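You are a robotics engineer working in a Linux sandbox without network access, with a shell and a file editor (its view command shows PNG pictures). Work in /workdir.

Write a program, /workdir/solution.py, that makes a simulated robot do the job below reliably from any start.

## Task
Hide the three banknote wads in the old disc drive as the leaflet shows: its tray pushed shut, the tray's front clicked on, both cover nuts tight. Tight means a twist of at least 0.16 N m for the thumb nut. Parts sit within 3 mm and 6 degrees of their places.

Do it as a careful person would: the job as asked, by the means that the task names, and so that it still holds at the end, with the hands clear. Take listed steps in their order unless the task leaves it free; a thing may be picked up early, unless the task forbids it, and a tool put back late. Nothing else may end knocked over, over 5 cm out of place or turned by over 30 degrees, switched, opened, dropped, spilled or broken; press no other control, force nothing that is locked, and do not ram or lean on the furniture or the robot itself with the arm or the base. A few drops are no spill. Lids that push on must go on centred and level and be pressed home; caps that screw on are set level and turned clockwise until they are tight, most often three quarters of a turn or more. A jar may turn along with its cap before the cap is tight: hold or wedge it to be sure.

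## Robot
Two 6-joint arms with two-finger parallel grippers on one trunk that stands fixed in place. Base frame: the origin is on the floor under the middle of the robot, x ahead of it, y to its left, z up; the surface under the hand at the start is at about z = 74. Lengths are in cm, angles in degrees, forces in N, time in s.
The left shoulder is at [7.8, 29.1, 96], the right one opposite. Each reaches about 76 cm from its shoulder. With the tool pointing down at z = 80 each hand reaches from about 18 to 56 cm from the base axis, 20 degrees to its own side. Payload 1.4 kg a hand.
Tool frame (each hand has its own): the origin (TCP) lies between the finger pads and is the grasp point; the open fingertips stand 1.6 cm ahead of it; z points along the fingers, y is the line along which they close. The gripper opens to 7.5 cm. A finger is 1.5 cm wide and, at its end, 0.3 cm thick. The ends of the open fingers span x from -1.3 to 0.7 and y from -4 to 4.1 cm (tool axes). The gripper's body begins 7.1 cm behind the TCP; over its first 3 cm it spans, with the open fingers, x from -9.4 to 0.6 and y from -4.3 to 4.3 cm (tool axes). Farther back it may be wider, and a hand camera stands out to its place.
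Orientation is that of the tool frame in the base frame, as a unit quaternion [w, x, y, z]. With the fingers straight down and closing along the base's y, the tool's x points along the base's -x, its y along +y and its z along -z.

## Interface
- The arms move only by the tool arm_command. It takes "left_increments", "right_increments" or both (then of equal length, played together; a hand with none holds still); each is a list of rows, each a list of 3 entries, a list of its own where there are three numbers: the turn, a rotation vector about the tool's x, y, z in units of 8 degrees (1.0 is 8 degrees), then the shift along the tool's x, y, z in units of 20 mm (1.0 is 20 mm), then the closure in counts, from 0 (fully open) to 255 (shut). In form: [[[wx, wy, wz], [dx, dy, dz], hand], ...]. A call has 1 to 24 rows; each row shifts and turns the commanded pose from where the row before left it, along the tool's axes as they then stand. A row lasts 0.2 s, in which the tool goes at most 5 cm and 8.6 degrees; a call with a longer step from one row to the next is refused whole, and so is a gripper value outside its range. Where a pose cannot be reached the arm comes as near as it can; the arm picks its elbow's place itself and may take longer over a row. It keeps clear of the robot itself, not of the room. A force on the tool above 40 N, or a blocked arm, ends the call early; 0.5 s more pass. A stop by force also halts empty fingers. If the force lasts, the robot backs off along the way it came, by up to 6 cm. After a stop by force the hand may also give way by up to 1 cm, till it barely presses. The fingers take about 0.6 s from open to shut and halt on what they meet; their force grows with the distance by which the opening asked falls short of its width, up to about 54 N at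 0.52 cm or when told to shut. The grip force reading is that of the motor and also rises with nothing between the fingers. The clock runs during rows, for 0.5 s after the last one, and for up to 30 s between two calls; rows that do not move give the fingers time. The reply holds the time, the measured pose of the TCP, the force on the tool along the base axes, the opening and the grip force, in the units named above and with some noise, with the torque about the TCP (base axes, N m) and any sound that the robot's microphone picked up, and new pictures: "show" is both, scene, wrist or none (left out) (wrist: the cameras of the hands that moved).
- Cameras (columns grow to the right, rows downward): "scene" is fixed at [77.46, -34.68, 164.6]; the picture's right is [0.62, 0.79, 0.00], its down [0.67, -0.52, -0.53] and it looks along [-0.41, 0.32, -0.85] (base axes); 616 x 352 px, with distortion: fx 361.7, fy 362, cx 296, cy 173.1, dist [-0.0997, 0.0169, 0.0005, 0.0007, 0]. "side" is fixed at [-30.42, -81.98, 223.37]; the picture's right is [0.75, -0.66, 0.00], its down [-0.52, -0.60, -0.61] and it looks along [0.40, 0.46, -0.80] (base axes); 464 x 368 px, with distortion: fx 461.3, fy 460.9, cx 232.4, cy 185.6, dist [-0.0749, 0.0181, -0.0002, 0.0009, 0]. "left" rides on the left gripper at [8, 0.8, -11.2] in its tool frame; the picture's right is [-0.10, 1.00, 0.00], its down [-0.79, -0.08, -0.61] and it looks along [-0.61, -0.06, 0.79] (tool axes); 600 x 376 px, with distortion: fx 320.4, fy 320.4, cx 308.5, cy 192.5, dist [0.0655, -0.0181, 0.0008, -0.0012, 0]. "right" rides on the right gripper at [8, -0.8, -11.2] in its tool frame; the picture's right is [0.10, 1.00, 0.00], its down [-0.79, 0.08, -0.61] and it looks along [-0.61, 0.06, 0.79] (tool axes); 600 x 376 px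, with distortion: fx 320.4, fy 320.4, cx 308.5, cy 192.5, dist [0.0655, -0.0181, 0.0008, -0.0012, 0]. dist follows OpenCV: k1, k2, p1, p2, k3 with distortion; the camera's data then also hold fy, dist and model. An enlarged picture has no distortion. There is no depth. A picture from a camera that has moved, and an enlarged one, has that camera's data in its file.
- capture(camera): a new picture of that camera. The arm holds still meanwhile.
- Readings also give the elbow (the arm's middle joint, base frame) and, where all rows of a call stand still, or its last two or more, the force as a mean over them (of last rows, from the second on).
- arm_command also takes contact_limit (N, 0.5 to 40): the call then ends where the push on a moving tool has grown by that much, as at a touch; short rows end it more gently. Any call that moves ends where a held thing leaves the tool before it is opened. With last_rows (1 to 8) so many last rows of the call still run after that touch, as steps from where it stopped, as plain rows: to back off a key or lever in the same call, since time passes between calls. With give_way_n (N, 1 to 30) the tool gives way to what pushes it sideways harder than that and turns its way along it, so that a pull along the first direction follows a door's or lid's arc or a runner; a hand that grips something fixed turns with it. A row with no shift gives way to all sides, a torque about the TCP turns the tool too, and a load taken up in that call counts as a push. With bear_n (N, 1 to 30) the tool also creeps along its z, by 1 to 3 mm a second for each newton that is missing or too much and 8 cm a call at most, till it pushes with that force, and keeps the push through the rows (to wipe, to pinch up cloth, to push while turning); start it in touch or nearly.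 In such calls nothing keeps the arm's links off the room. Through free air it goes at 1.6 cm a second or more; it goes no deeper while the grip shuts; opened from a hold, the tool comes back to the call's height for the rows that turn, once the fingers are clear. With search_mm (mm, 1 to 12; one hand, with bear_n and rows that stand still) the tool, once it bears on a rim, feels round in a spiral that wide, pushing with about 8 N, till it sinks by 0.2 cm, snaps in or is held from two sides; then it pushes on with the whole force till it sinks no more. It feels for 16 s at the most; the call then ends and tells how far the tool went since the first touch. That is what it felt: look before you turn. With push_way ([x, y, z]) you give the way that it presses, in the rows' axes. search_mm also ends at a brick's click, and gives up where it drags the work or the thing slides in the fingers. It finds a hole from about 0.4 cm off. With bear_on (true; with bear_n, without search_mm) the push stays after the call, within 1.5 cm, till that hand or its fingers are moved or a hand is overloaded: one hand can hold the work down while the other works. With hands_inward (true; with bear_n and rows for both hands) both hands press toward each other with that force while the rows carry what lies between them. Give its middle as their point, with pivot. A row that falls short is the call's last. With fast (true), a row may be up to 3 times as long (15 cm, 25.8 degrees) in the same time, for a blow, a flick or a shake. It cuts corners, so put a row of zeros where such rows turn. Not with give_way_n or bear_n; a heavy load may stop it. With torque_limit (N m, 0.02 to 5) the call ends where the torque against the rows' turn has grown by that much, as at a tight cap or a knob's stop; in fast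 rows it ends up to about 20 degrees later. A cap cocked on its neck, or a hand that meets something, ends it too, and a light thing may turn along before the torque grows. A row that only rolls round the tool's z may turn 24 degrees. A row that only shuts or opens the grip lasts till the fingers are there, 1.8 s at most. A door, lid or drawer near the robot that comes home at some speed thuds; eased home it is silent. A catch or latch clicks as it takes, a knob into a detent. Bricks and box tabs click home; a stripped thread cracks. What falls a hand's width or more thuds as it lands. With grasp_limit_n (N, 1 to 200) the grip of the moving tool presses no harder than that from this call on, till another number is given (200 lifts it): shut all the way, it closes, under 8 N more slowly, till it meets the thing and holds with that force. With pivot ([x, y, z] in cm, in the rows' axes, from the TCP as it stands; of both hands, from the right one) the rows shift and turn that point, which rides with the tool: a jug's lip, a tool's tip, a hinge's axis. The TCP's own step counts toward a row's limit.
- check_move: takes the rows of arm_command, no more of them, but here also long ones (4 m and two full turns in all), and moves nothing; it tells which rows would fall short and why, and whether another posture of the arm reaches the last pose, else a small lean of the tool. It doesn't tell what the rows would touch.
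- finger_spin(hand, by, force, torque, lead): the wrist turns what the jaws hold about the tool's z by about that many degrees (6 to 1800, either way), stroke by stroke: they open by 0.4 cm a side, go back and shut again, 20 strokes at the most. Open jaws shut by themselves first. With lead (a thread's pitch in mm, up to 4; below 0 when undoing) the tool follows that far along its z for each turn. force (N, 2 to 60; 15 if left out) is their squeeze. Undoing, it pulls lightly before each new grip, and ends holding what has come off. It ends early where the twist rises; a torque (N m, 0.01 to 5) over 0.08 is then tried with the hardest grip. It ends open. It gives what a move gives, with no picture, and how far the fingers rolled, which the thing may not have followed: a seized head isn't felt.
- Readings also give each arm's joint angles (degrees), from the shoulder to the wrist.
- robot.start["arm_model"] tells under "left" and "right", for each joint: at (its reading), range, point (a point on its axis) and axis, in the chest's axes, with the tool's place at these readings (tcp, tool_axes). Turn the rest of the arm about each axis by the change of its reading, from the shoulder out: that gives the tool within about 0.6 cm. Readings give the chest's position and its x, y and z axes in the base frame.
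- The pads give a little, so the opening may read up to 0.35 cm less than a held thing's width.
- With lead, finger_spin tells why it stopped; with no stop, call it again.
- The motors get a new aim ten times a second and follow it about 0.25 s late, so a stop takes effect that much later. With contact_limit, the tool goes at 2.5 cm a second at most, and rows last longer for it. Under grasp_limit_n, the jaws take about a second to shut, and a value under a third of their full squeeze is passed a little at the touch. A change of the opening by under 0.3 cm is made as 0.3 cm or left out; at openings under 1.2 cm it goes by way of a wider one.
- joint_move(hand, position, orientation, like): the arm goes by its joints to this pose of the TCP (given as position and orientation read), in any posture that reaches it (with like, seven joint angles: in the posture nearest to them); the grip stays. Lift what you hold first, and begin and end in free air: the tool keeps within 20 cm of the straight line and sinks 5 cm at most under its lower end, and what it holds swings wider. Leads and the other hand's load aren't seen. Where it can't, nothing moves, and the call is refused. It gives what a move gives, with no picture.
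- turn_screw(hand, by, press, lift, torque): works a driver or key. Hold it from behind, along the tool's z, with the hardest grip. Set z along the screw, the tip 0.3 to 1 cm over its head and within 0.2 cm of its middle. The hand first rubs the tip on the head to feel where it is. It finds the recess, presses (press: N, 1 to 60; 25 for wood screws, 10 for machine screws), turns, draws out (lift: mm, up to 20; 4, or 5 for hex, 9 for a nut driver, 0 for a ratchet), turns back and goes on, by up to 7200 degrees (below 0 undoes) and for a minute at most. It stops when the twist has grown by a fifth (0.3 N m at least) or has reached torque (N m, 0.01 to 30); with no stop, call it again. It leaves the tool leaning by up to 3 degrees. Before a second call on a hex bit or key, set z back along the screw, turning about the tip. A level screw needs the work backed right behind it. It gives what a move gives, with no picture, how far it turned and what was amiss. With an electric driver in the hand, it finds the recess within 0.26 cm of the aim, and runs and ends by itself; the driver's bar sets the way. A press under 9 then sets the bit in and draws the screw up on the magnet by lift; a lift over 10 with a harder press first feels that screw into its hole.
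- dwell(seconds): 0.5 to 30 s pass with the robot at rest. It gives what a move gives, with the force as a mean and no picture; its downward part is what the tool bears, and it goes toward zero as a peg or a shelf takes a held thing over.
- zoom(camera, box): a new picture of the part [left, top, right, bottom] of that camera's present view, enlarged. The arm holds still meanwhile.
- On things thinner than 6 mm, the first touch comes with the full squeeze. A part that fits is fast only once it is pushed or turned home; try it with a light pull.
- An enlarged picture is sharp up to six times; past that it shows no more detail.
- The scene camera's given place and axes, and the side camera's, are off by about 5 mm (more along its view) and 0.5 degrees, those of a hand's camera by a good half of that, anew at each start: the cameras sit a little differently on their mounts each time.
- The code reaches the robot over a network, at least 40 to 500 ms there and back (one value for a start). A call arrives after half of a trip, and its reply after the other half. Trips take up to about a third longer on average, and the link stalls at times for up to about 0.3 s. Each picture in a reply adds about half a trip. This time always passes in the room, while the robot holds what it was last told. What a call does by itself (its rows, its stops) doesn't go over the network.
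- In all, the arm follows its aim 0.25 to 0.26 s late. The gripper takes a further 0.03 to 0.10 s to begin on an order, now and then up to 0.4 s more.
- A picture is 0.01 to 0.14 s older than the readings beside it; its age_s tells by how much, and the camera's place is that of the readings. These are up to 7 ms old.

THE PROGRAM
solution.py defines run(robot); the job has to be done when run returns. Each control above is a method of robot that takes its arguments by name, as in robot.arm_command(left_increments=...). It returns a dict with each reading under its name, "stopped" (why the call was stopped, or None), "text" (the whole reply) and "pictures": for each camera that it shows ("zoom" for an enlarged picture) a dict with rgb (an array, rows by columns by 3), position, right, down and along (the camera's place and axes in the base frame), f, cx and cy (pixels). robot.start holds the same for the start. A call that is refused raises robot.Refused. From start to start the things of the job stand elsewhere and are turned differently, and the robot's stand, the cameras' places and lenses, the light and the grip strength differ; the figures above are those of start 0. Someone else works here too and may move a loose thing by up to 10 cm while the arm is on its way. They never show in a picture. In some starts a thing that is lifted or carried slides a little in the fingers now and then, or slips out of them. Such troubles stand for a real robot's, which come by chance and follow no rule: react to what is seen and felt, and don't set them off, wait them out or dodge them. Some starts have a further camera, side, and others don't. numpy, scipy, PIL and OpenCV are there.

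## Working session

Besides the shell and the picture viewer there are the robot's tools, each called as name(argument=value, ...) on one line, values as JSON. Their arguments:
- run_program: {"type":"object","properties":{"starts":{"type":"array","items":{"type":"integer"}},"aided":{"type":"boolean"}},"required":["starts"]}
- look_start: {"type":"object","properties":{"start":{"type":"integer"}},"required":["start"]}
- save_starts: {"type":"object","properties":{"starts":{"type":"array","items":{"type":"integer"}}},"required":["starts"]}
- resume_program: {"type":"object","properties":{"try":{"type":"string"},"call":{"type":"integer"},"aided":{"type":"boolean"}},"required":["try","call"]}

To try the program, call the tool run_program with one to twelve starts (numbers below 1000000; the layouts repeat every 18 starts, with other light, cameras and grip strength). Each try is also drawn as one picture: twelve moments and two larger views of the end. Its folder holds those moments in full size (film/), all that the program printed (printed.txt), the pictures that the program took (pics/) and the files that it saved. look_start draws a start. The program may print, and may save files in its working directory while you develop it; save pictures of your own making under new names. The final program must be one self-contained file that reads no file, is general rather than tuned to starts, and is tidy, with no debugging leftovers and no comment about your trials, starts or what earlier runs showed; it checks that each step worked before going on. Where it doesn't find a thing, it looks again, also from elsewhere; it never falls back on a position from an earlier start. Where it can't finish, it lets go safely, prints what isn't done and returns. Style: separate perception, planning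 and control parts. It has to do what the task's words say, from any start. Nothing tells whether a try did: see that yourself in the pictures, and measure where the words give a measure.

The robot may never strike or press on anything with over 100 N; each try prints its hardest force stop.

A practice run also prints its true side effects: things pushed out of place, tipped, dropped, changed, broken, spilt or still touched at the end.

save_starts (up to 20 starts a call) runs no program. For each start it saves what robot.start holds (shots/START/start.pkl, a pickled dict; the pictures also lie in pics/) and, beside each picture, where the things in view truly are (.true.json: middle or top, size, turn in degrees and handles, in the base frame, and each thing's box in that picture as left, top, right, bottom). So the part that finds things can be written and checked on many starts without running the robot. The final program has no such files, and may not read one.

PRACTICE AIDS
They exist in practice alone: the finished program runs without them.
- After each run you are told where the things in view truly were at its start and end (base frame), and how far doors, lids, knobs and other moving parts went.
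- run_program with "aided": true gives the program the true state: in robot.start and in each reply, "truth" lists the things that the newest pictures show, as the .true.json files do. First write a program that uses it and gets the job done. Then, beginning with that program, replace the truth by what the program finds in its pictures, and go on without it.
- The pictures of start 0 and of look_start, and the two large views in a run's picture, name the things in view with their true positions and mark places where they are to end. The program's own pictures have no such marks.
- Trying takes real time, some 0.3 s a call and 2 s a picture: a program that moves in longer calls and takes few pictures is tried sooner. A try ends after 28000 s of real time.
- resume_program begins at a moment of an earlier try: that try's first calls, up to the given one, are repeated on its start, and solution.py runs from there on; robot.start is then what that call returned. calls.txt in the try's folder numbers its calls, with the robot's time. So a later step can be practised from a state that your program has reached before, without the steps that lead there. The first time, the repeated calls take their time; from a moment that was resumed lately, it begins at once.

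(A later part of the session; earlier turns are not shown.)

```bash
cd /workdir && cat src/d_track.py src/b_shape.py
```

```text
# ======================================================================================================================
# Perception
# ======================================================================================================================

FIXED = spread(1e-3, 1e-3)


class Body:
    """A shape with a pose, in the world or (when held) in the hand. With a spread, a fit may move it."""

    def __init__(self, shape, place=None, spread=None, held=False):
        self.shape, self.spread, self.held = shape, spread, held
        self.pose = np.eye(4) if place is None else place
        self.match, self.seen, self.doubt = 0.0, 0.0, spread

    @property
    def evidence(self):
        return (self.match - 0.45) * self.seen

    def corners(self):
        return apply(self.pose, self.shape.corners)

    def edges(self, view, scene):
        """The outline points that the view should show, with the colour step expected across each."""
        to_camera = view.to_camera(self)
        points, strides, outs = self.shape.outline(inverse(to_camera)[:3, 3])
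        local = apply(to_camera, points)
        shown = (local[:, 2] > 3) & view.shows(view.pixels(local))
        local, points, strides, outs = local[shown], points[shown], strides[shown], outs[shown]
        rays = unit(local)
        across = unit(np.cross(rays, strides @ to_camera[:3, :3].T))
        across *= np.sign((across * (outs @ to_camera[:3, :3].T)).sum(1, keepdims=True))
        probes = [rays + across * offset / view.focal[0] for offset in (-0.01, -1.3, 1.3)]
        depth, colour = view.cast(scene, unit(np.vstack(probes)), self)
        on_edge, inside, outside = colour.reshape(3, -1, 3)
        contrast = (outside - inside) / (outside + inside + 30)
        keep = abs(depth[:len(rays)] + view.FAVOUR - np.linalg.norm(local, axis=1)) < 0.12
        keep &= (np.linalg.norm(contrast, axis=1) > 0.13) & (abs(on_edge - inside).sum(1) < 1)
        grey = contrast.mean(1, keepdims=True)
        hue = np.linalg.norm(contrast - grey, axis=1, keepdims=True)
        coloured = hue > 0.7 * abs(grey)
        contrast = unit(np.stack([contrast - 0.85 * grey * coloured, contrast - grey * (~coloured & (hue > 0.13))], 1))
        if self.shape is NUT:
            contrast[np.isfinite(view.cast([self], unit(probes[2]))[0])] = unit(np.outer(SIDES[::-1], np.ones(3)))
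        return Edges(self, points[keep], strides[keep], outs[keep], contrast[keep])


class Fingers(Body):
    """The two dark fingers, as the camera of their own hand sees them."""

    def __init__(self, opening, spread):
        super().__init__(None, None, spread, held=True)
        self.opening = opening

    def edges(self, view, scene):
        points, strides, outs = [], [], []
        for side in SIDES:
            outline = (FINGER_OUTLINE + (0, self.opening / 2, 0)) * (1, side, 1)
            for start, end in zip(outline, outline[1:]):
                count = max(1, int(np.linalg.norm(end - start) / 0.2))
                for share in (np.arange(count) + 0.5) / count:
                    points.append(start + (end - start) * share)
                    strides.append((end - start) / count * 2)
                    outs.append(side * unit(np.cross(points[-1] - view.mount[:3, 3], end - start)))
        return Edges(self, np.array(points), np.array(strides), np.array(outs), unit(np.ones((len(points), 2, 3))))


class View:
    """One picture, freed of distortion, and the pose of what carries the camera."""

    FAVOUR = 0.15

    def __init__(self, picture, carrier, mount=None):
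        self.focal = np.array([picture["f"], picture.get("fy", picture["f"])])
        self.centre = np.array([picture["cx"], picture["cy"]])
        self.rgb = picture["rgb"].astype(np.float32)
        self.usable = np.ones(self.rgb.shape[:2], np.uint8)
        if picture.get("dist") is not None:
            lens = np.array([[self.focal[0], 0, self.centre[0]], [0, self.focal[1], self.centre[1]], [0, 0, 1]])
            source = cv2.initUndistortRectifyMap(lens, np.array(picture["dist"]), None, lens,
                                                 self.usable.shape[::-1], cv2.CV_32FC1)
            self.rgb = cv2.remap(self.rgb, *source, cv2.INTER_CUBIC, borderMode=cv2.BORDER_REPLICATE)
            self.usable = cv2.erode(cv2.remap(self.usable, *source, cv2.INTER_NEAREST), np.ones((5, 5)))
        self.smooth = cv2.GaussianBlur(np.maximum(self.rgb, 0), (0, 0), 0.7)
        self.carrier, self.mount = carrier, np.eye(4) if mount is None else mount
        self.doubt, self.maps, self.smaller = None, None, {}

    @property
    def camera(self):
        return self.carrier @ self.mount

    def reduced(self, factor):
        """The same view with fewer pixels."""
        if factor <= 1:
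            return self
        if factor not in self.smaller:
            height, width = np.array(self.usable.shape) // factor
            rgb, usable = (cv2.resize(image[:height * factor, :width * factor], (width, height),
                                      interpolation=cv2.INTER_AREA) for image in (self.rgb, self.usable))
            (f, fy), (cx, cy) = self.focal / factor, (self.centre + 0.5) / factor - 0.5
            self.smaller[factor] = View({"rgb": rgb, "f": f, "fy": fy, "cx": cx, "cy": cy}, self.carrier, self.mount)
            self.smaller[factor].usable = usable
        self.smaller[factor].carrier = self.carrier
        return self.smaller[factor]

    def pixels(self, local):
        return np.clip(local[..., :2] / np.maximum(local[..., 2:], 1e-3), -3, 3) * self.focal + self.centre

    def to_camera(self, body):
        return inverse(self.mount if body.held else self.camera) @ body.pose

    def sample(self, pixels):
        return cv2.remap(self.smooth, pixels.astype(np.float32), None, cv2.INTER_LINEAR)

    def shows(self, pixels):
        column, row = np.round(pixels[..., 0]).astype(int), np.round(pixels[..., 1]).astype(int)
        height, width = self.usable.shape
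        inside = (column > 1) & (column < width - 2) & (row > 1) & (row < height - 2)
        return inside & (self.usable[row * inside, column * inside] > 0)

    def share_shown(self, body):
        return self.shows(self.pixels(apply(self.to_camera(body), body.shape.points))).mean()

    def hull(self, local, margin=0.0):
        """A mask of the hull of these points (camera axes)."""
        mask, local = np.zeros_like(self.usable), local[local[:, 2] > 0.3]
        if len(local) > 2:
            outline = cv2.convexHull(np.round(self.pixels(local)).astype(np.int32))
            cv2.fillConvexPoly(mask, outline, 1)
            cv2.polylines(mask, [outline], True, 1, max(1, int(2 * margin * self.focal[0] / 320)))
        return mask

    def likeness(self, earlier, body):
        """How well the fine detail on a held body agrees with that in an earlier view of the same camera."""
        mask = self.hull(apply(self.to_camera(body), body.shape.points)) & self.usable & earlier.usable
        mask = cv2.erode(mask, np.ones((9, 9))) > 0
        now, before = (unit((cv2.GaussianBlur(image, (0, 0), 0.8) - cv2.GaussianBlur(image, (0, 0), 2.0))[mask].ravel())
                       for image in (np.log(self.smooth + 8), np.log(earlier.smooth + 8)))
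        return now @ before

    def hide(self, local, margin):
        self.usable[self.hull(local, margin) > 0] = 0

    def hide_fingers(self, to_camera, opening, margin):
        for side, k in itertools.product(SIDES, range(len(FINGER_SECTIONS) - 1)):
            self.hide(apply(to_camera, finger_points(opening, side, FINGER_SECTIONS[k:k + 2, 0])), margin)

    def hide_gripper(self, opening):
        self.hide_fingers(inverse(self.mount), opening, 2.5)
        self.hide(apply(inverse(self.mount), grid((-9.4, 0.6), (-9, 9), (-5.8, -12))), 2.5)

    def hide_other_hand(self, tool, opening):
        self.hide_fingers(inverse(self.camera) @ tool, opening, 8)
        self.hide(apply(inverse(self.camera) @ tool, grid(np.linspace(-9.4, 0.6, 5), (-5, 0, 5), np.linspace(-6, -30, 7))), 8)

    def cast(self, bodies, rays, favoured=None):
        """Depth and colour along each ray. A favoured body shows even where it has sunk a little into another."""
        depth, colour = np.full(len(rays), np.inf), np.tile(np.array(TABLE, float), (len(rays), 1))
        for body in bodies:
            back = inverse(self.to_camera(body))
            distance, found = body.shape.cast(back[:3, 3], rays @ back[:3, :3].T)
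            distance = distance - self.FAVOUR * (body is favoured)
            nearer = distance < depth
            depth[nearer], colour[nearer] = distance[nearer], found[nearer]
        return depth, colour

    def colours(self, body, points, scene):
        """The colours at these points of a body, and which of the points can be seen."""
        local = apply(self.to_camera(body), points)
        pixels = self.pixels(local)
        free = self.cast(scene, unit(local))[0] > np.linalg.norm(local, axis=1) - 0.15
        return self.sample(pixels[None])[0], self.shows(pixels) & free

    def scan(self, edges, shifts):
        """How well the edges fit, at a coarse scale, after each of these shifts (camera axes)."""
        self.maps = self.maps or EdgeMaps(self)
        total, weights = np.zeros(len(shifts), np.float32), 5.0
        for e in edges:
            _, normals, weight = e.in_picture(self)
            for k, point in enumerate(apply(self.to_camera(e.body), e.points)):
                total += self.maps.strength(self.pixels(point + shifts), normals[k], e.contrast[k, 0]) * weight[k]
            weights += weight.sum()
        return total / weights


class EdgeMaps:
    """For each direction and colour step, how strong an edge lies near each place of a view."""

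    CELL, UNSEEN = 3, 0.08

    def __init__(self, view):
        self.usable, self.maps = view.usable > 0, {}
        level = cv2.blur(view.smooth, (7, 7)) + 15
        self.slopes = [cv2.Sobel(view.smooth, cv2.CV_32F, *way) / 4 / level for way in ((1, 0), (0, 1))]

    def strength(self, pixels, normal, contrast):
        key = (round(np.arctan2(normal[1], normal[0]) * 8 / np.pi) % 16, *np.round(contrast * 2.2))
        if key not in self.maps:
            gx, gy = (cv2.transform(slope, np.float32([unit(np.array(key[1:]))])) for slope in self.slopes)
            c, s = np.float32([np.cos(key[0] * np.pi / 8), np.sin(key[0] * np.pi / 8)])
            strength = np.maximum(gx * c + gy * s - 1.5 * abs(gy * c - gx * s) - 0.03, 0)
            strength = np.where(self.usable, strength / (strength + 0.12), np.float32(self.UNSEEN))
            strength = cv2.blur(cv2.dilate(strength, np.ones((self.CELL, self.CELL))), (self.CELL, self.CELL))
            self.maps[key] = np.pad(strength[1::self.CELL, 1::self.CELL], 1, constant_values=self.UNSEEN)
        coarse = self.maps[key]
        cells = np.clip((pixels + 0.5) / self.CELL + 1, 0, np.subtract(coarse.shape[::-1], 1)).astype(int)
        return coarse[cells[:, 1], cells[:, 0]]


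class Edges:
    """Outline points of a body, each with the stride to the next, the way out and the colour step that way.

    Two steps are given for each, since shade and the gleam of metal may turn the brightness round.
    """

    def __init__(self, body, points, strides, outs, contrast):
        self.body, self.points, self.strides, self.outs, self.contrast = body, points, strides, outs, contrast

    def thinned(self, count):
        keep = slice(None, None, len(self.points) // count + 1)
        return Edges(self.body, self.points[keep], self.strides[keep] * keep.step, self.outs[keep], self.contrast[keep])

    def in_picture(self, view):
        """Pixels, outward normals and weights of the points."""
        to_camera = view.to_camera(self.body)
        pixels = view.pixels(apply(to_camera, self.points))
        along = (view.pixels(apply(to_camera, self.points + self.strides * 0.1)) - pixels) * 10
        normals = unit(along[:, ::-1] * (1, -1))
        out = view.pixels(apply(to_camera, self.points + self.outs * 0.01)) - pixels
        normals *= np.where((out * normals).sum(1, keepdims=True) < 0, -1, 1)
        return pixels, normals, np.minimum(1.0, np.linalg.norm(along, axis=1) / 6)

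    def search(self, view, reach):
        """Finds the edge across each point. Returns the found pixels, the normals and a weight for each."""
        pixels, normals, weights = self.in_picture(view)
        if not len(pixels):
            return pixels, normals, weights
        span = np.arange(-int(2 * reach) - 3, int(2 * reach) + 4)
        line = pixels[:, None] + normals[:, None] * span[:, None]
        sideways = normals[:, None, ::-1] * (1.2, -1.2)
        profile = sum(view.sample(line + sideways * k) for k in (-1, 0, 1)) / 3
        level = cv2.blur(profile, (9, 1), borderType=cv2.BORDER_REPLICATE)[:, 1:-1] + 15
        slope = (profile[:, 2:] - profile[:, :-2]) * view.shows(line)[:, 1:-1, None]
        sharp = (slope @ self.contrast.transpose(0, 2, 1)).max(2)
        strength = (slope / level @ self.contrast.transpose(0, 2, 1)).max(2)[:, 1:-1]
        left, middle, right = sharp[:, :-2], sharp[:, 1:-1], sharp[:, 2:]
        peak = (middle >= left) & (middle > right) & (strength > 0.05) & (middle > 4)
        score = peak * strength / (strength * peak + 0.25) * np.exp(-0.5 * (span[2:-2] / reach) ** 2)
        best = (np.arange(len(pixels)), score.argmax(1))
        offset = span[2:-2][best[1]] + (right - left)[best] / np.maximum(2 * (2 * middle - left - right)[best], 1e-6)
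        found = peak[best] * np.minimum(1.0, strength[best] / 0.2)
        return pixels + normals * (offset * peak[best])[:, None], normals, weights * found


def track(view, bodies, carrier_spread, reaches=(8, 5, 3, 2, 1.5), others=(), expected=None):
    """Fits the camera's carrier and all movable bodies to the edges in a view; others only hide things.

    expected holds the poses that the spreads refer to, carrier first, if the fit is to begin elsewhere.
    """
    scene = [body for body in (*bodies, *others) if body.shape is not None]
    movable = [body for body in bodies if body.spread is not None]
    expected = expected or [view.carrier] + [body.pose for body in movable]
    weights = [np.linalg.inv(s) for s in [carrier_spread] + [body.spread for body in movable]]
    size = 6 * len(expected)
    for number, reach in enumerate(reaches):
        if number % 2 == 0:
            edges = [body.edges(view, scene) for body in bodies]
        found = [e.search(view, reach) for e in edges]
        for softness in (1.0, 0.6, 0.4):
            H, g = np.zeros((size, size)), np.zeros(size)
            for k, now in enumerate([view.carrier] + [body.pose for body in movable]):
                H[6 * k:6 * k + 6, 6 * k:6 * k + 6] = weights[k]
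                g[6 * k:6 * k + 6] = weights[k] @ twist_between(now, expected[k])
            for e, (targets, normals, weight) in zip(edges, found):
                to_camera = view.to_camera(e.body)
                local = apply(to_camera, e.points)
                miss = ((targets - view.pixels(local)) * normals).sum(1)
                pull = normals * view.focal / local[:, 2:]
                pull = np.c_[pull, -(pull * local[:, :2]).sum(1) / local[:, 2]]
                in_camera = np.c_[pull, np.radians(np.cross(local, pull))]
                J = np.zeros((len(miss), size))
                if not e.body.held:
                    J[:, :6] = -in_camera @ adjoint(inverse(view.mount))
                if e.body.spread is not None:
                    k = 6 * movable.index(e.body) + 6
                    J[:, k:k + 6] = in_camera @ adjoint(to_camera)
                weight = weight / (1 + (miss / (reach * softness)) ** 2) ** 2 / (1.0 + 0.4 * reach) ** 2
                H += J.T @ (J * weight[:, None])
                g += J.T @ (miss * weight)
            step = np.linalg.solve(H, g)
            view.carrier = moved(view.carrier, step[:6])
            for k, body in enumerate(movable, 1):
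                body.pose = moved(body.pose, step[6 * k:6 * k + 6])
    doubt = np.linalg.inv(H)
    view.doubt = doubt[:6, :6]
    for k, body in enumerate(movable, 1):
        body.doubt = doubt[6 * k:6 * k + 6, 6 * k:6 * k + 6]
    for e, (targets, normals, weight) in zip(edges, found):
        pixels, _, full = e.in_picture(view)
        close = np.exp(-0.5 * (((targets - pixels) * normals).sum(1) / (0.6 + view.focal[0] / 800)) ** 2)
        e.body.seen = full.sum()
        e.body.match = (weight * close).sum() / (full.sum() + 2)
    return overall_match(bodies)


def overall_match(bodies):
    return sum(body.match * body.seen for body in bodies) / (sum(body.seen for body in bodies) + 5)


def peaks(scores, places, count, apart):
    """Indices of the best scores whose places lie apart from each other."""
    found, scores = [], np.array(scores, float)
    while len(found) < count and scores.max() > 0:
        found.append(scores.argmax())
        scores[np.linalg.norm(places - places[found[-1]], axis=1) < apart] = 0
    return found


def register(view, bodies, carrier_spread, reach, turns, others=(), heights=(-0.6, 0.6), coarse=1, tries=4):
    """Like track, for a camera whose pose is only roughly known: searches over turns and shifts first."""
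    prior, places = view.carrier, [body.pose for body in bodies]
    expected = [prior] + [body.pose for body in bodies if body.spread is not None]
    small = view.reduced(coarse)
    edges = [body.edges(small, [*bodies, *others]) for body in bodies]
    points = np.vstack([apply(e.body.pose, e.points) for e in edges])
    if len(points) < 10:
        return 0.0
    middle = np.median(points, axis=0)
    step = 3 * np.linalg.norm(middle - view.camera[:3, 3]) / small.focal[0]
    shifts = grid(steps(reach, step), steps(reach, step), heights)
    guesses = []
    for angle in turns:
        small.carrier = pose(middle, turn(z=angle)) @ pose(-middle) @ prior
        scores = small.scan(edges, -shifts @ small.camera[:3, :3])
        guesses += [(scores[k], shifted(small.carrier, shifts[k])) for k in peaks(scores, shifts[:, :2], 2, 2.5 * step)]

    def fit(on, guess, reaches):
        on.carrier = guess
        for body, place in zip(bodies, places):
            body.pose = place
        return track(on, bodies, carrier_spread, reaches, others, expected), on.carrier

    fits = [fit(small, guess, (7, 5, 3, 2)) for _, guess in sorted(guesses, key=lambda g: -g[0])[:tries]]
    return fit(view, max(fits, key=lambda f: f[0])[1], (5, 3, 2, 1.5))[0]


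def camera_pose(picture):
    axes = np.c_[picture["right"], picture["down"], picture["along"]]
    return pose(picture["position"], Rotation.from_matrix(axes).as_matrix())


def find_mount(picture, mount, opening):
    """The camera's true place on the hand, from where it sees the fingers, and how well they match."""
    view = View(picture, np.eye(4), mount)
    fingers = Fingers(opening, spread(0.5, 0.35))
    shifts = grid(steps(1.1, 0.1), steps(1.1, 0.1), steps(1.4, 0.2))
    scores = view.scan([fingers.edges(view, [])], shifts)
    fits = []
    for k in peaks(scores, shifts, 3, 0.35):
        fingers.pose = pose(mount[:3, :3] @ shifts[k])
        match = track(view, [fingers], spread(1, 1), (5, 3, 2, 1.5), expected=[view.carrier, np.eye(4)])
        fits.append((inverse(fingers.pose) @ mount, match))
    return max(fits, key=lambda f: f[1])


# ======================================================================================================================
# Models
# ======================================================================================================================

HOLE, BLACK, STEEL, BRIGHT = (8, 8, 8), (36, 37, 38), (135, 138, 142), (200, 203, 206)
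BLUE, WOOD, TABLE = (66, 94, 130), (180, 138, 88), (142, 144, 148)
BEIGE, WHITE, BRASS = (172, 168, 160), (215, 212, 200), (120, 92, 32)
GREEN, NOTE_GREEN, NOTE_YELLOW = (42, 112, 70), (165, 195, 125), (225, 222, 160)


class Shape:
    """Coloured boxes and upright cylinders, less upright bores."""

    def __init__(self, boxes=(), cylinders=(), bores=()):
        self.low = np.array([[min(r) for r in b[:3]] for b in boxes], float).reshape(-1, 3)
        self.high = np.array([[max(r) for r in b[:3]] for b in boxes], float).reshape(-1, 3)
        self.cylinders = np.array([(x, y, r, *z) for x, y, r, z, _ in cylinders], float).reshape(-1, 5)
        self.bores = np.array([(x, y, r, *z) for x, y, r, z in bores], float).reshape(-1, 5)
        self.colours = np.array([part[-1] for part in (*boxes, *cylinders)], float)
        self._sample_edges()
        self.corners = grid(*np.c_[self.points.min(0), self.points.max(0)])

    def _sample_edges(self):
        rows, axes = [], np.eye(3)
        for low, high in zip(self.low, self.high):
            size, middle = high - low, (high + low) / 2
            for along in range(3):
                if size[along] < 0.25:
                    continue
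                a, b = (along + 1) % 3, (along + 2) % 3
                count = int(np.clip(np.sqrt(size[along]) * 5 - 1.4, 1, 60) + size[along] / 2)
                for sa, sb, t in itertools.product((-1, 1), (-1, 1), (np.arange(count) + 1) / (count + 1) - 0.5):
                    point = middle + size * (axes[along] * t + (axes[a] * sa + axes[b] * sb) / 2)
                    rows.append((point, axes[along] * size[along] / count, axes[a] * sa, axes[b] * sb))
        for rings, side in ((self.cylinders, 1), (self.bores, -1)):
            for x, y, r, z0, z1 in rings:
                count = int(np.sqrt(r) * 8) * 4
                stride = max(0.2, 2 * np.pi * r / count)
                for angle in np.arange(count) * 2 * np.pi / count:
                    out = np.array([np.cos(angle), np.sin(angle), 0])
                    for z, cap in ((z0, -UP), (z1, UP)):
                        rows.append(((x, y, z) + out * r, np.cross(UP, out) * stride, out * side, cap))
        self.points, self.strides, self.face_a, self.face_b = (np.array(column, float) for column in zip(*rows))

    def outline(self, eye):
        """Points on the outline of each part as seen from eye, the stride along it and the way out of the part."""
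        sight = eye - self.points
        facing_a, facing_b = (sight * self.face_a).sum(1) > 0, (sight * self.face_b).sum(1) > 0
        keep = facing_a != facing_b
        points, strides, outs = [self.points[keep]], [self.strides[keep]], [(self.face_a + self.face_b)[keep]]
        for x, y, r, z0, z1 in self.cylinders:
            toward = eye[:2] - (x, y)
            if z1 - z0 > 0.35 and np.hypot(*toward) > 1.5 * r:
                count = int((z1 - z0) / 0.25)
                for side in (-1, 1):
                    angle = np.arctan2(toward[1], toward[0]) + side * np.arccos(r / np.hypot(*toward))
                    out = np.array([np.cos(angle), np.sin(angle), 0])
                    points.append((x, y, 0) + out * r + np.outer(np.linspace(z0, z1, count + 2)[1:-1], UP))
                    strides.append(np.tile(UP * 0.25, (count, 1)))
                    outs.append(np.tile(out, (count, 1)))
        return np.vstack(points), np.vstack(strides), np.vstack(outs)

    @staticmethod
    def _through_rings(rings, eye, rays):
        offset, rays = eye[:2] - rings[:, :2], rays.astype(float)
        a = (rays[:, :2] ** 2).sum(1)[:, None] + 1e-12
        b = rays[:, :2] @ offset.T
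        square = b * b - a * ((offset ** 2).sum(1) - rings[:, 2] ** 2)
        root = np.sqrt(np.maximum(square, 0))
        z0, z1 = (rings[:, 3] - eye[2]) / rays[:, 2:], (rings[:, 4] - eye[2]) / rays[:, 2:]
        enter = np.maximum((-b - root) / a, np.minimum(z0, z1))
        return np.where(square > 0, enter, np.inf), np.minimum((-b + root) / a, np.maximum(z0, z1))

    def cast(self, eye, rays):
        """Distance to the first surface along each ray, and its colour."""
        rays = np.where(abs(rays) < 1e-7, 1e-7, rays).astype(np.float32)
        enter, leave = -np.inf, np.inf
        for axis in range(3):
            a = np.float32(self.low[:, axis] - eye[axis]) / rays[:, axis, None]
            b = np.float32(self.high[:, axis] - eye[axis]) / rays[:, axis, None]
            enter, leave = np.maximum(enter, np.minimum(a, b)), np.minimum(leave, np.maximum(a, b))
        rings = self._through_rings(self.cylinders, eye, rays)
        enter, leave = np.hstack([enter, rings[0]]), np.hstack([leave, rings[1]])
        for start, end in zip(*(t.T[:, :, None] for t in self._through_rings(self.bores, eye, rays))):
            enter = np.where((enter > start - 1e-3) & (enter < end), end + 1e-3, enter)
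        depth = np.where((enter < leave) & (enter > 0), enter, np.inf)
        return depth.min(1), self.colours[depth.argmin(1)]

    def distance(self, points):
        """Signed distance from each point to the shape, measured along the axes."""
        def to_rings(rings):
            aside = np.linalg.norm(points[:, None, :2] - rings[:, :2], axis=2) - rings[:, 2]
            return np.maximum(aside, np.maximum(rings[:, 3] - points[:, 2:], points[:, 2:] - rings[:, 4]))

        to_boxes = np.maximum(self.low - points[:, None], points[:, None] - self.high).max(2)
        nearest = np.hstack([to_boxes, to_rings(self.cylinders)]).min(1)
        return np.maximum(nearest, -to_rings(self.bores + (0, 0, 0, 0, 9)).min(1, initial=np.inf))
```

```bash
cd /workdir && cat src/f_find.py
```

```text
class Part:
    """A loose part: what it looks like, how it is held and put in, and what is known of where it is.

    holds: frames in the part, each at the fingertips' lowest point with y along their closing, and the width there.
    approach: the offsets from the goal by which it is brought in. rests: the ways it can lie on a level surface.
    The last look either has seen it, or shows that it is gone, or can't tell. A missed part has to be searched for;
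    it has stayed if it is then found where it was.
    """

    def __init__(self, name, shape, goal, holds, squeeze, approach, rests=(np.eye(4),), symmetry=180):
        self.name, self.shape, self.goal, self.rests, self.symmetry = name, shape, goal, rests, symmetry
        self.holds, self.squeeze, self.approach = holds, squeeze, np.array(approach, float)
        self.radius = np.linalg.norm(shape.points[:, :2], axis=1).max()
        self.pose = self.origin = self.doubt = self.grasp = self.tone = self.last_view = None
        self.seen = self.gone = self.missed = self.stayed = self.inspected = self.slid = False

    @property
    def holder(self):
        return self.grasp and self.grasp.arm

    def rest_at(self, place):
        """The way of lying that comes nearest to this pose."""
        return max(self.rests, key=lambda rest: rest[2, :3] @ place[2, :3])

    def levelled(self, place):
        """This pose without its lean."""
        rest = self.rest_at(place)
        return flat_pose(*place[:3, 3], yaw_of(place @ inverse(rest))) @ pose(R=rest[:3, :3])

    def trade(self, other):
        """Swaps what is known of this part and of one that looks like it."""
        for name in ("pose", "doubt", "tone"):
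            mine = getattr(self, name)
            setattr(self, name, getattr(other, name))
            setattr(other, name, mine)

    def body(self, slack=None):
        return Body(self.shape, self.pose, None if slack is None else self.doubt + slack, self.holder is not None)

    def stand(self):
        """The room taken by the rails that the part lies on at first."""
        (x0, y0, _), (x1, y1, _) = self.shape.corners[[0, -1]]
        return Body(Shape([((x0, x1), (y0, y1), (-STAND_HEIGHT, -0.05), WOOD)]), self.origin)

    def is_unsure(self):
        """Whether it has slid in the hand and is too slender for the hand's camera to tell just how."""
        return self.slid and self.shape is FRONT

    def is_on_stud(self):
        """Whether it is a nut that stands too near its stud's axis to be beside the stud."""
        return self.shape is NUT and self.holder is None and np.hypot(*(self.pose - self.goal)[:2, 3]) < 1.3

    def lying_spread(self, place, shift, lift, tilt, yaw):
        """The covariance, along the part's axes, of a part that lies on a level surface."""
        A = adjoint(pose(R=place[:3, :3].T))
        return A @ spread((shift, shift, lift), (tilt, tilt, yaw if self.symmetry else 0.1)) @ A.T

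    def held_spread(self, slide):
        """The covariance, along the part's axes, of a part that may have slid so far between the pads."""
        A = adjoint(inverse(self.pose) @ pose(PAD_MIDDLE))
        return A @ spread(np.array([1, 0.3, 1]) * slide, np.array([3, 12, 3]) * slide) @ A.T

    def goals(self, yaw=0.0):
        """The poses that count as its goal: any turn of a round part, else the one nearest to this yaw."""
        if not self.symmetry:
            return [self.goal @ flat_pose(0, 0, 0, angle) for angle in range(0, 360, 30)]
        flip = self.shape is CARD and abs(wrap(yaw - yaw_of(self.goal))) > 90
        return [self.goal @ flat_pose(0, 0, 0, 180 * flip)]


class Scene:
    """The board, the drive with its tray, the loose parts and the stands that some of them lay on."""

    def __init__(self, parts):
        self.parts, self.tray_out, self.stands = parts, TRAY_TRAVEL, []

    def fixed(self):
        tray = pose((0, -self.tray_out, 0))
        return [Body(BOARD), Body(DRIVE), Body(TRAY, tray), Body(TRAY_BED, tray)]

    def lying(self, but=None):
        return [part for part in self.parts if part is not but and part.pose is not None and part.holder is None]

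    def solids(self, but=None):
        return self.fixed() + [part.body() for part in self.lying(but)]

    def near(self, points, margin, but):
        """The solids that come within margin of the box round these points."""
        low, high = points.min(0) - margin, points.max(0) + margin
        outlines = ((body, body.corners()[:, :len(low)]) for body in self.solids(but) + self.stands)
        return [body for body, outline in outlines if (outline.min(0) < high).all() and (outline.max(0) > low).all()]

    def settled(self, part, place):
        """The pose in which a part comes to lie if it is let down from this level one: it may lean on things."""
        box = apply(pose(R=flat_pose(0, 0, 0, -yaw_of(place))[:3, :3] @ place[:3, :3]), part.shape.corners)
        spots = apply(flat_pose(*place[:3, 3], yaw_of(place)), grid(*(steps(r - 0.3, 0.25) for r in box.max(0)[:2]), [0]))
        eye = place[:3, 3] - UP * 2000
        rays = unit(spots - eye)
        underside = eye[2] + rays[:, 2] * part.shape.cast(apply(inverse(place), eye), rays @ place[:3, :3])[0]
        lifts = np.c_[spots[:, :2] - place[:2, 3], self.surface(spots[:, :2], part) - underside]
        planes = ConvexHull(np.vstack([lifts[np.isfinite(underside)], -50 * UP])).equations
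        *normal, offset = min(planes[planes[:, 2] > 0.05], key=lambda plane: -plane[3] / plane[2])
        tilt = np.degrees(np.cross(UP, normal)) * (normal[2] < 0.999)
        return pose(place[:3, 3] - UP * offset / normal[2], turn(*tilt) @ place[:3, :3])

    def clearance(self, points, but=None):
        """Least distance, up to 2 cm, from these points to the table, anything on it, the leaflet or the wall."""
        x, y, z = points.T
        room = min(z.min() + BOARD_THICKNESS, (BOARD_X[1] + 2.5 + 0.5 * z - x).min(), BOARD_Y[1] + 9 - y.max())
        return min(2.0, room, *(body.shape.distance(apply(inverse(body.pose), points)).min()
                                for body in self.near(points, 2, but)))

    def surface(self, places, but=None):
        """Height of what lies uppermost at each of these places (x, y)."""
        heights, eye = np.full(len(places), -BOARD_THICKNESS), np.r_[np.mean(places, axis=0), 2000]
        rays = unit(np.c_[places, np.zeros(len(places))] - eye)
        for body in self.near(places, 0.5, but):
            back = inverse(body.pose)
            depth = body.shape.cast(apply(back, eye), rays @ back[:3, :3].T)[0]
            heights = np.maximum(heights, eye[2] + depth * rays[:, 2])
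        return heights


def locate_board(picture, scene):
    """The world's pose in the robot's base frame, from a fixed camera, and how well it matches."""
    camera, height = camera_pose(picture), TABLE_TOP + BOARD_THICKNESS
    view = View(picture, inverse(pose((47, 0, height))) @ camera)
    A = adjoint(inverse(view.carrier))
    doubt = A @ spread((25, 25, 0.1), (0.05, 0.05, 15)) @ A.T + spread(0.6, 0.5)
    match = register(view, scene.solids(), doubt, 24, steps(15, 3), heights=(0,), tries=5)
    world, eye = camera @ inverse(view.carrier), camera[:3, 3]
    middle = eye + (world[:3, 3] - eye) * (height - eye[2]) / (world[2, 3] - eye[2])
    return flat_pose(*middle, yaw_of(world)), match


def tone(view, body, others):
    """A body's colour, as logarithms of red and blue over green less those of the board.

    It is None where most of the body is hidden or would look like what lies behind it, as black does on shaded steel.
    """
    pixels = view.pixels(apply(view.to_camera(body), body.shape.corners))
    pixels = grid(*np.linspace(pixels.min(0), pixels.max(0), 36).T)
    rays = unit(np.c_[(pixels - view.centre) / view.focal, np.ones(len(pixels))])
    (depth, paint), (other_depth, other_paint) = view.cast([body], rays), view.cast(others, rays)
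    within = view.shows(pixels) & np.isfinite(depth)
    alike = (abs(paint - other_paint).sum(1) < 30) | ((other_paint == STEEL).all(1) & (body.shape is FRONT))
    own = within & (depth < other_depth) & ~alike
    places = grid(np.arange(*BOARD_X, 1.3)[1:-1], np.arange(*BOARD_Y, 1.3)[1:-1], [0])
    board, bare = view.colours(Body(BOARD), places, [*others, body])
    if own.sum() < max(30, 0.35 * within.sum()) or bare.sum() < 20:
        return None
    colour = np.log((np.median(view.sample(pixels[None])[0][own], axis=0) + 1) / (np.median(board[bare], axis=0) + 1))
    return colour[[0, 2]] - colour[1]


def yellowness(colour):
    return colour[0] + 0.4 * colour[1]


def looks_like(part, colour):
    """Tells the black front from a shadow on the blue board, and a wad from one of the other colour."""
    if colour is None:
        return False
    if part.shape is FRONT:
        return colour[0] - colour[1] > 0.2
    if part.shape in (THICK_WAD, SLIM_WAD):
        return colour[1] < -0.25 and (part.tone is None or abs(yellowness(colour) - yellowness(part.tone)) < 0.12)
    return True


def sort_wads(first, second, slim):
    """Makes the yellowest of the three wads the slim one, and the thick one nearer to the tray the first."""
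    yellowest = max((first, second, slim), key=lambda wad: yellowness(wad.tone))
    if yellowest is not slim:
        yellowest.trade(slim)
        for wad in (yellowest, slim):
            wad.pose = flat_pose(*wad.pose[:2, 3], 0, yaw_of(wad.pose)) @ wad.rests[0]
            wad.doubt = wad.doubt + wad.lying_spread(wad.pose, 0.2, 0.1, 0.2, 1)
    if first.pose[1, 3] > second.pose[1, 3]:
        first.trade(second)


def numerals_side(view, body):
    """Above zero if a wad's dark numerals lie on its -x side, as in the leaflet."""
    (near, near_seen), (far, far_seen) = (
        view.colours(body, grid(side * np.arange(1.3, 2.3, 0.1), steps(1.9, 0.1), body.shape.high[-1:, 2]), [body])
        for side in SIDES)
    seen = near_seen & far_seen
    return np.log(far[seen, 0].mean() / near[seen, 0].mean()) if seen.sum() > 100 else 0.0


def candidates(view, part, scene, centre, reach, highest):
    """Likely places of a part within reach of centre, from a coarse scan of the view."""
    found, tile = [], 14.0
    for middle in centre + grid(*(steps(max(0.0, r - tile / 2), tile) for r in np.broadcast_to(reach, 2))):
        local = apply(inverse(view.camera), np.c_[middle + grid(steps(5, 2.5), steps(5, 2.5)), np.zeros(25)])
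        shown = (local[:, 2] > 3) & view.shows(view.pixels(local))
        if shown.sum() < 2:
            continue
        seen_at, distance = apply(view.camera, local[shown]).mean(0), np.linalg.norm(local[shown], axis=1).mean()
        small = view.reduced(int(np.ceil(min(part.radius, 6) * view.focal[0] / distance / 45)))
        step = 2.5 * distance / small.focal[0]
        places = middle + grid(steps(tile / 2, step), steps(tile / 2, step))
        places = np.c_[places, scene.surface(places, part)]
        places = places[(places[:, 2] < highest) & (places[:, 0] < BOARD_X[1] - 1)]
        yaws = np.arange(0, min(180, part.symmetry + 1), 9 if part.radius < 6 else 6)
        for yaw, rest in itertools.product(yaws, part.rests[:3]) if len(places) else ():
            body = Body(part.shape, flat_pose(*seen_at, yaw) @ rest)
            edges = body.edges(small, [body, Body(GROUND)]).thinned(50)
            scores = small.scan([edges], (places - seen_at) @ view.camera[:3, :3])
            found += [(scores[k], flat_pose(*places[k], yaw)) for k in peaks(scores, places, 2, part.radius)]
    if not found:
        return []
    apart = np.array([np.r_[place[:2, 3], part.radius / 2 * np.cos(np.radians(2 * yaw_of(place) + (0, 90)))]
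                      for _, place in found])
    return [found[k][1] for k in peaks([score for score, _ in found], apart, 6, 0.5 * part.radius)]


def fit_part(view, part, scene, place, tilt=0.2):
    """Fits a part that lies near this pose, with the camera held fixed."""
    tilt += min(8.0, tilt_of(place @ inverse(part.rest_at(place))))
    on_stand = part.rests[0][2, 3] > -part.shape.corners[:, 2].min()
    body = Body(part.shape, place, part.lying_spread(place, 1.0, 0.03 + 0.2 * on_stand + tilt / 12, tilt, 8))
    track(view, [body], FIXED, (7, 5, 3, 2, 1.5), scene.solids(part))
    return body


def let_down(view, part, scene, place):
    """Where a part comes to lie that shows in the view as it would at this level pose."""
    eye, sights = view.camera[:3, 3], apply(place, part.shape.corners) - view.camera[:3, 3]
    for _ in range(3):
        corners = apply(scene.settled(part, place), part.shape.corners)
        seen = eye + sights * (corners[:, 2:] - eye[2]) / sights[:, 2:]
        before, after = ((points - points.mean(0)) @ (1, 1j, 0) for points in (corners, seen))
        place = pose(seen.mean(0), turn(z=np.angle(np.vdot(before, after), deg=True))) @ shifted(place, -corners.mean(0))
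    return scene.settled(part, place)


def fit_any_way_up(view, part, scene, place):
    """The best fit of a part near this pose in each of the ways it can lie."""
    asides, floor = (-0.5, 0, 0.5) if len(part.rests) > 1 else (0,), place @ inverse(part.rest_at(place))
    return [max((fit_part(view, part, scene, floor @ flat_pose(aside, 0, 0, yaw) @ rest) for aside in asides),
                key=lambda body: body.evidence) for rest in part.rests for yaw in (0, 180)]


def fit_lengthwise(view, part, scene, place):
    """The best fit of a long part that may lie some way off this pose along its length."""
    level = part.levelled(place)
    return max((fit_part(view, part, scene, scene.settled(part, level @ pose((0, along, 0)))) for along in steps(7, 0.7)),
               key=lambda body: body.evidence)


def is_seen_through(view, body, solids):
    """Whether the view shows edges that the body would hide if it were truly there."""
    hidden, found = 0.0, 0.0
    for solid in solids:
        edges = solid.edges(view, solids)
        local = apply(view.to_camera(solid), edges.points)
        behind = view.cast([body], unit(local))[0] < np.linalg.norm(local, axis=1) - 0.02
        hidden += edges.in_picture(view)[2][behind].sum()
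        found += edges.search(view, 1.5)[2][behind].sum()
    return found > 0.55 * hidden + 2


def search(view, part, scene, centre, reach, highest=0.1):
    """The best fit of a part within reach of centre, on a surface no higher than highest, or None."""
    def plausible(body):
        if view.share_shown(body) < (0.45 if part.radius > 7 else 0.8):
            return False
        solids = scene.solids(part)
        return (looks_like(part, tone(view, body, solids)) and not is_seen_through(view, body, solids)
                and scene.clearance(apply(body.pose, np.vstack([part.shape.points, inside])), part) > -0.45)

    inside, fits = (part.shape.corners + part.shape.corners.mean(0) * 9) / 10, []
    for place, rest in itertools.product(candidates(view, part, scene, centre, reach, highest), part.rests[:3]):
        level = fit_part(view, part, scene, place @ rest)
        leaning = fit_part(view, part, scene, let_down(view, part, scene, place @ rest), 12) if highest > 1 else level
        fits.append(leaning if leaning.match > level.match + 0.06 else level)
    for body in sorted(fits, key=lambda fit: -fit.evidence):
        if body.match < 0.4 or not plausible(body):
            continue
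        if part.shape is FRONT:
            body = fit_lengthwise(view, part, scene, body.pose)
        if part.symmetry > 180:
            body = max([body, *fit_any_way_up(view, part, scene, body.pose)], key=lambda fit: fit.evidence)
        if part.shape in (THICK_WAD, SLIM_WAD) and numerals_side(view, body) < 0:
            body = fit_part(view, part, scene, body.pose @ flat_pose(0, 0, 0, 180))
        if body.match > (0.5 if part.shape is FRONT else 0.6):
            return body
    return None


class Eye:
    """A hand's camera. Each look tells where the hand and the parts in view truly are."""

    BOARD_SLACK = spread((0.1, 0.1, 0.02), (0.05, 0.05, 0.4))

    def __init__(self, arm, other, scene, picture):
        self.arm, self.other, self.scene = arm, other, scene
        self.mount = find_mount(picture, inverse(arm.read_pose) @ camera_pose(picture), arm.opening)[0]
        self.view, self.match = None, 0.0

    def look(self, picture):
        """Takes in a picture. Returns False if it shows the scene otherwise than expected."""
        arm = self.arm
        expected, doubt = arm.filter.expect(arm.joints, arm.lean)
        self.view = view = View(picture, expected, self.mount)
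        view.hide_gripper(arm.opening)
        view.hide_other_hand(self.other.tool, self.other.opening)
        fixed = self.scene.fixed()
        fixed[0].spread = self.BOARD_SLACK
        parts = {part: part.body(part.held_spread(0.03) if part.holder else part.lying_spread(part.pose, 0.05, 0.02, 0.1, 0.4))
                 for part in self.scene.parts if part.pose is not None and part.holder in (None, arm) and not part.missed}
        held = [body for body in parts.values() if body.held]
        resting = fixed + [body for body in parts.values() if not body.held and view.share_shown(body) > 0]
        for part, body in parts.items():
            if body.held:
                self._find_in_hand(part, body, resting)
        self.match = self._place_camera(resting, held, doubt)
        in_shade = any(body.shape is COVER for body in held)
        placed = self.match >= (0.3 if in_shade else 0.4)
        if placed:
            arm.filter.learn(view.carrier, view.doubt)
        else:
            view.carrier = expected
        track(view, held, FIXED, others=resting)
        for part, body in parts.items():
            if placed or body.held:
                self._note(part, body)
        may_be_hidden = any(part.missed and part.radius > 9 for part in self.scene.parts)
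        return placed or may_be_hidden or sum(body.seen for body in resting) < 50

    def _find_in_hand(self, part, body, resting):
        """Looks further afield for a held part, unless it looks just as it did in the last view."""
        def fit(place, slide, reaches=(7, 5, 3, 2, 1.5)):
            trial = Body(part.shape, place, part.doubt + part.held_spread(slide), held=True)
            track(self.view, [trial], FIXED, reaches, resting)
            return trial

        def shift(trial):
            return abs(trial.corners() - part.body().corners()).max()

        def merit(trial):
            return trial.match - 0.12 * shift(trial)

        earlier, part.last_view = part.last_view, self.view
        if earlier is not None and self.view.likeness(earlier, body) > 0.8:
            return
        staying, about = fit(part.pose, 0.06, (3, 2, 1.5)), pose(PAD_MIDDLE)
        slides = [about @ pose((x, 0, z), turn(y=angle)) @ inverse(about)
                  for x, z, angle in grid((-0.5, 0, 0.5), (0, 0.5), (-12, 0, 12))]
        best = max((fit(slide @ part.pose, 0.4) for slide in slides), key=merit)
        if merit(best) > max(0.42, merit(staying) + 0.1):
            body.pose, body.spread = best.pose, part.doubt + part.held_spread(0.3)
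            part.slid |= shift(best) > 0.45
        else:
            body.pose, body.spread = staying.pose, part.doubt + part.held_spread(0.06)

    def _place_camera(self, resting, held, doubt):
        """Fits the camera to what rests on the table. A held part is blanked out, so that its edges can't mislead."""
        view, usable = self.view, self.view.usable.copy()
        for body in held:
            view.hide(apply(view.to_camera(body), body.shape.points), 2.5)
        sigma = np.sqrt(np.diag(doubt))
        reach = 2.5 * (sigma[:3].max() + np.radians(sigma[3:].max()) * max(0.0, view.carrier[2, 3]))
        expected, places, wide = view.carrier, [body.pose for body in resting], reach > 2.5
        if reach >= 0.6 or track(view, resting, doubt) <= 0.55:
            view.carrier = expected
            for body, place in zip(resting, places):
                body.pose = place
            register(view, resting, doubt, np.clip(reach, 1.2, 7), steps(2.5 * sigma[3:].max() - 2, 3) if wide else (0,),
                     heights=(-2, 0, 2) if wide else (-0.5, 0.5), coarse=2 if wide else 1, tries=5 if wide else 3)
        view.usable = usable
        return overall_match(resting)

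    def _note(self, part, body):
        part.seen = body.match > 0.45 and body.seen > 1.5 * part.radius
        part.gone = body.match < 0.2 and body.seen > 18
        if part.seen:
            part.pose, part.doubt = body.pose, body.doubt


def find(views, part, scene, centre, reach, highest=0.1, wary=True):
    """Searches these views for a part and notes its best fit. Returns whether there is one.

    Any dark gap looks a little like the black front, so a wary search asks for more evidence of it.
    """
    fits = [(search(view, part, scene, np.array(centre, float), reach, highest), view) for view in views]
    fits = [(body, view) for body, view in fits if body is not None and body.evidence > 20 * (wary and part.shape is FRONT)]
    if fits:
        body, view = max(fits, key=lambda fit: fit[0].evidence)
        part.stayed = part.missed and np.linalg.norm((body.pose - part.pose)[:3, 3]) < 0.4
        part.pose, part.doubt = body.pose, body.doubt + part.lying_spread(body.pose, 0.25, 0.05, 0.2, 1.5)
        part.seen, part.gone, part.missed, part.inspected = True, False, False, False
        part.tone = tone(view, body, scene.solids(part)) if part.tone is None else part.tone
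        if part.is_on_stud():
            part.pose, part.doubt = raised(part.goal, THREAD_LENGTH / 2), spread((0.05, 0.05, 0.3), 0.3)
    return bool(fits)


def find_in_air(view, part, scene, place):
    """Where a view shows a part that the other hand holds out at about this place."""
    fits = [Body(part.shape, moved(place, np.r_[aside, 0, 0, 0, 0, 0]), spread(0.35, 2)) for aside in (-0.4, 0, 0.4)]
    for body in fits:
        track(view, [body], FIXED, (10, 7, 5, 3, 2), scene.solids(), [view.carrier, place])
    best = max(fits, key=lambda body: body.evidence)
    return best.pose if best.match > 0.5 else place


def find_tray(view, scene):
    """How far the tray stands out of the drive, and how well it matches there."""
    board, drive, tray, bed = scene.fixed()
    shifts = np.outer(scene.tray_out - np.arange(0, TRAY_TRAVEL + 0.1, 0.1), (0, 1, 0))
    scores = view.scan([body.edges(view, [board, drive, tray, bed]) for body in (tray, bed)], shifts @ view.camera[:3, :3])
    tray.pose = bed.pose = shifted(tray.pose, shifts[scores.argmax()])
    tray.spread = bed.spread = spread((0.03, 0.5, 0.03), 0.1)
    match = track(view, [tray, bed], FIXED, others=[board, drive])
    return -np.average([tray.pose[1, 3], bed.pose[1, 3]], weights=[1 / tray.doubt[1, 1], 1 / bed.doubt[1, 1]]), match
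```

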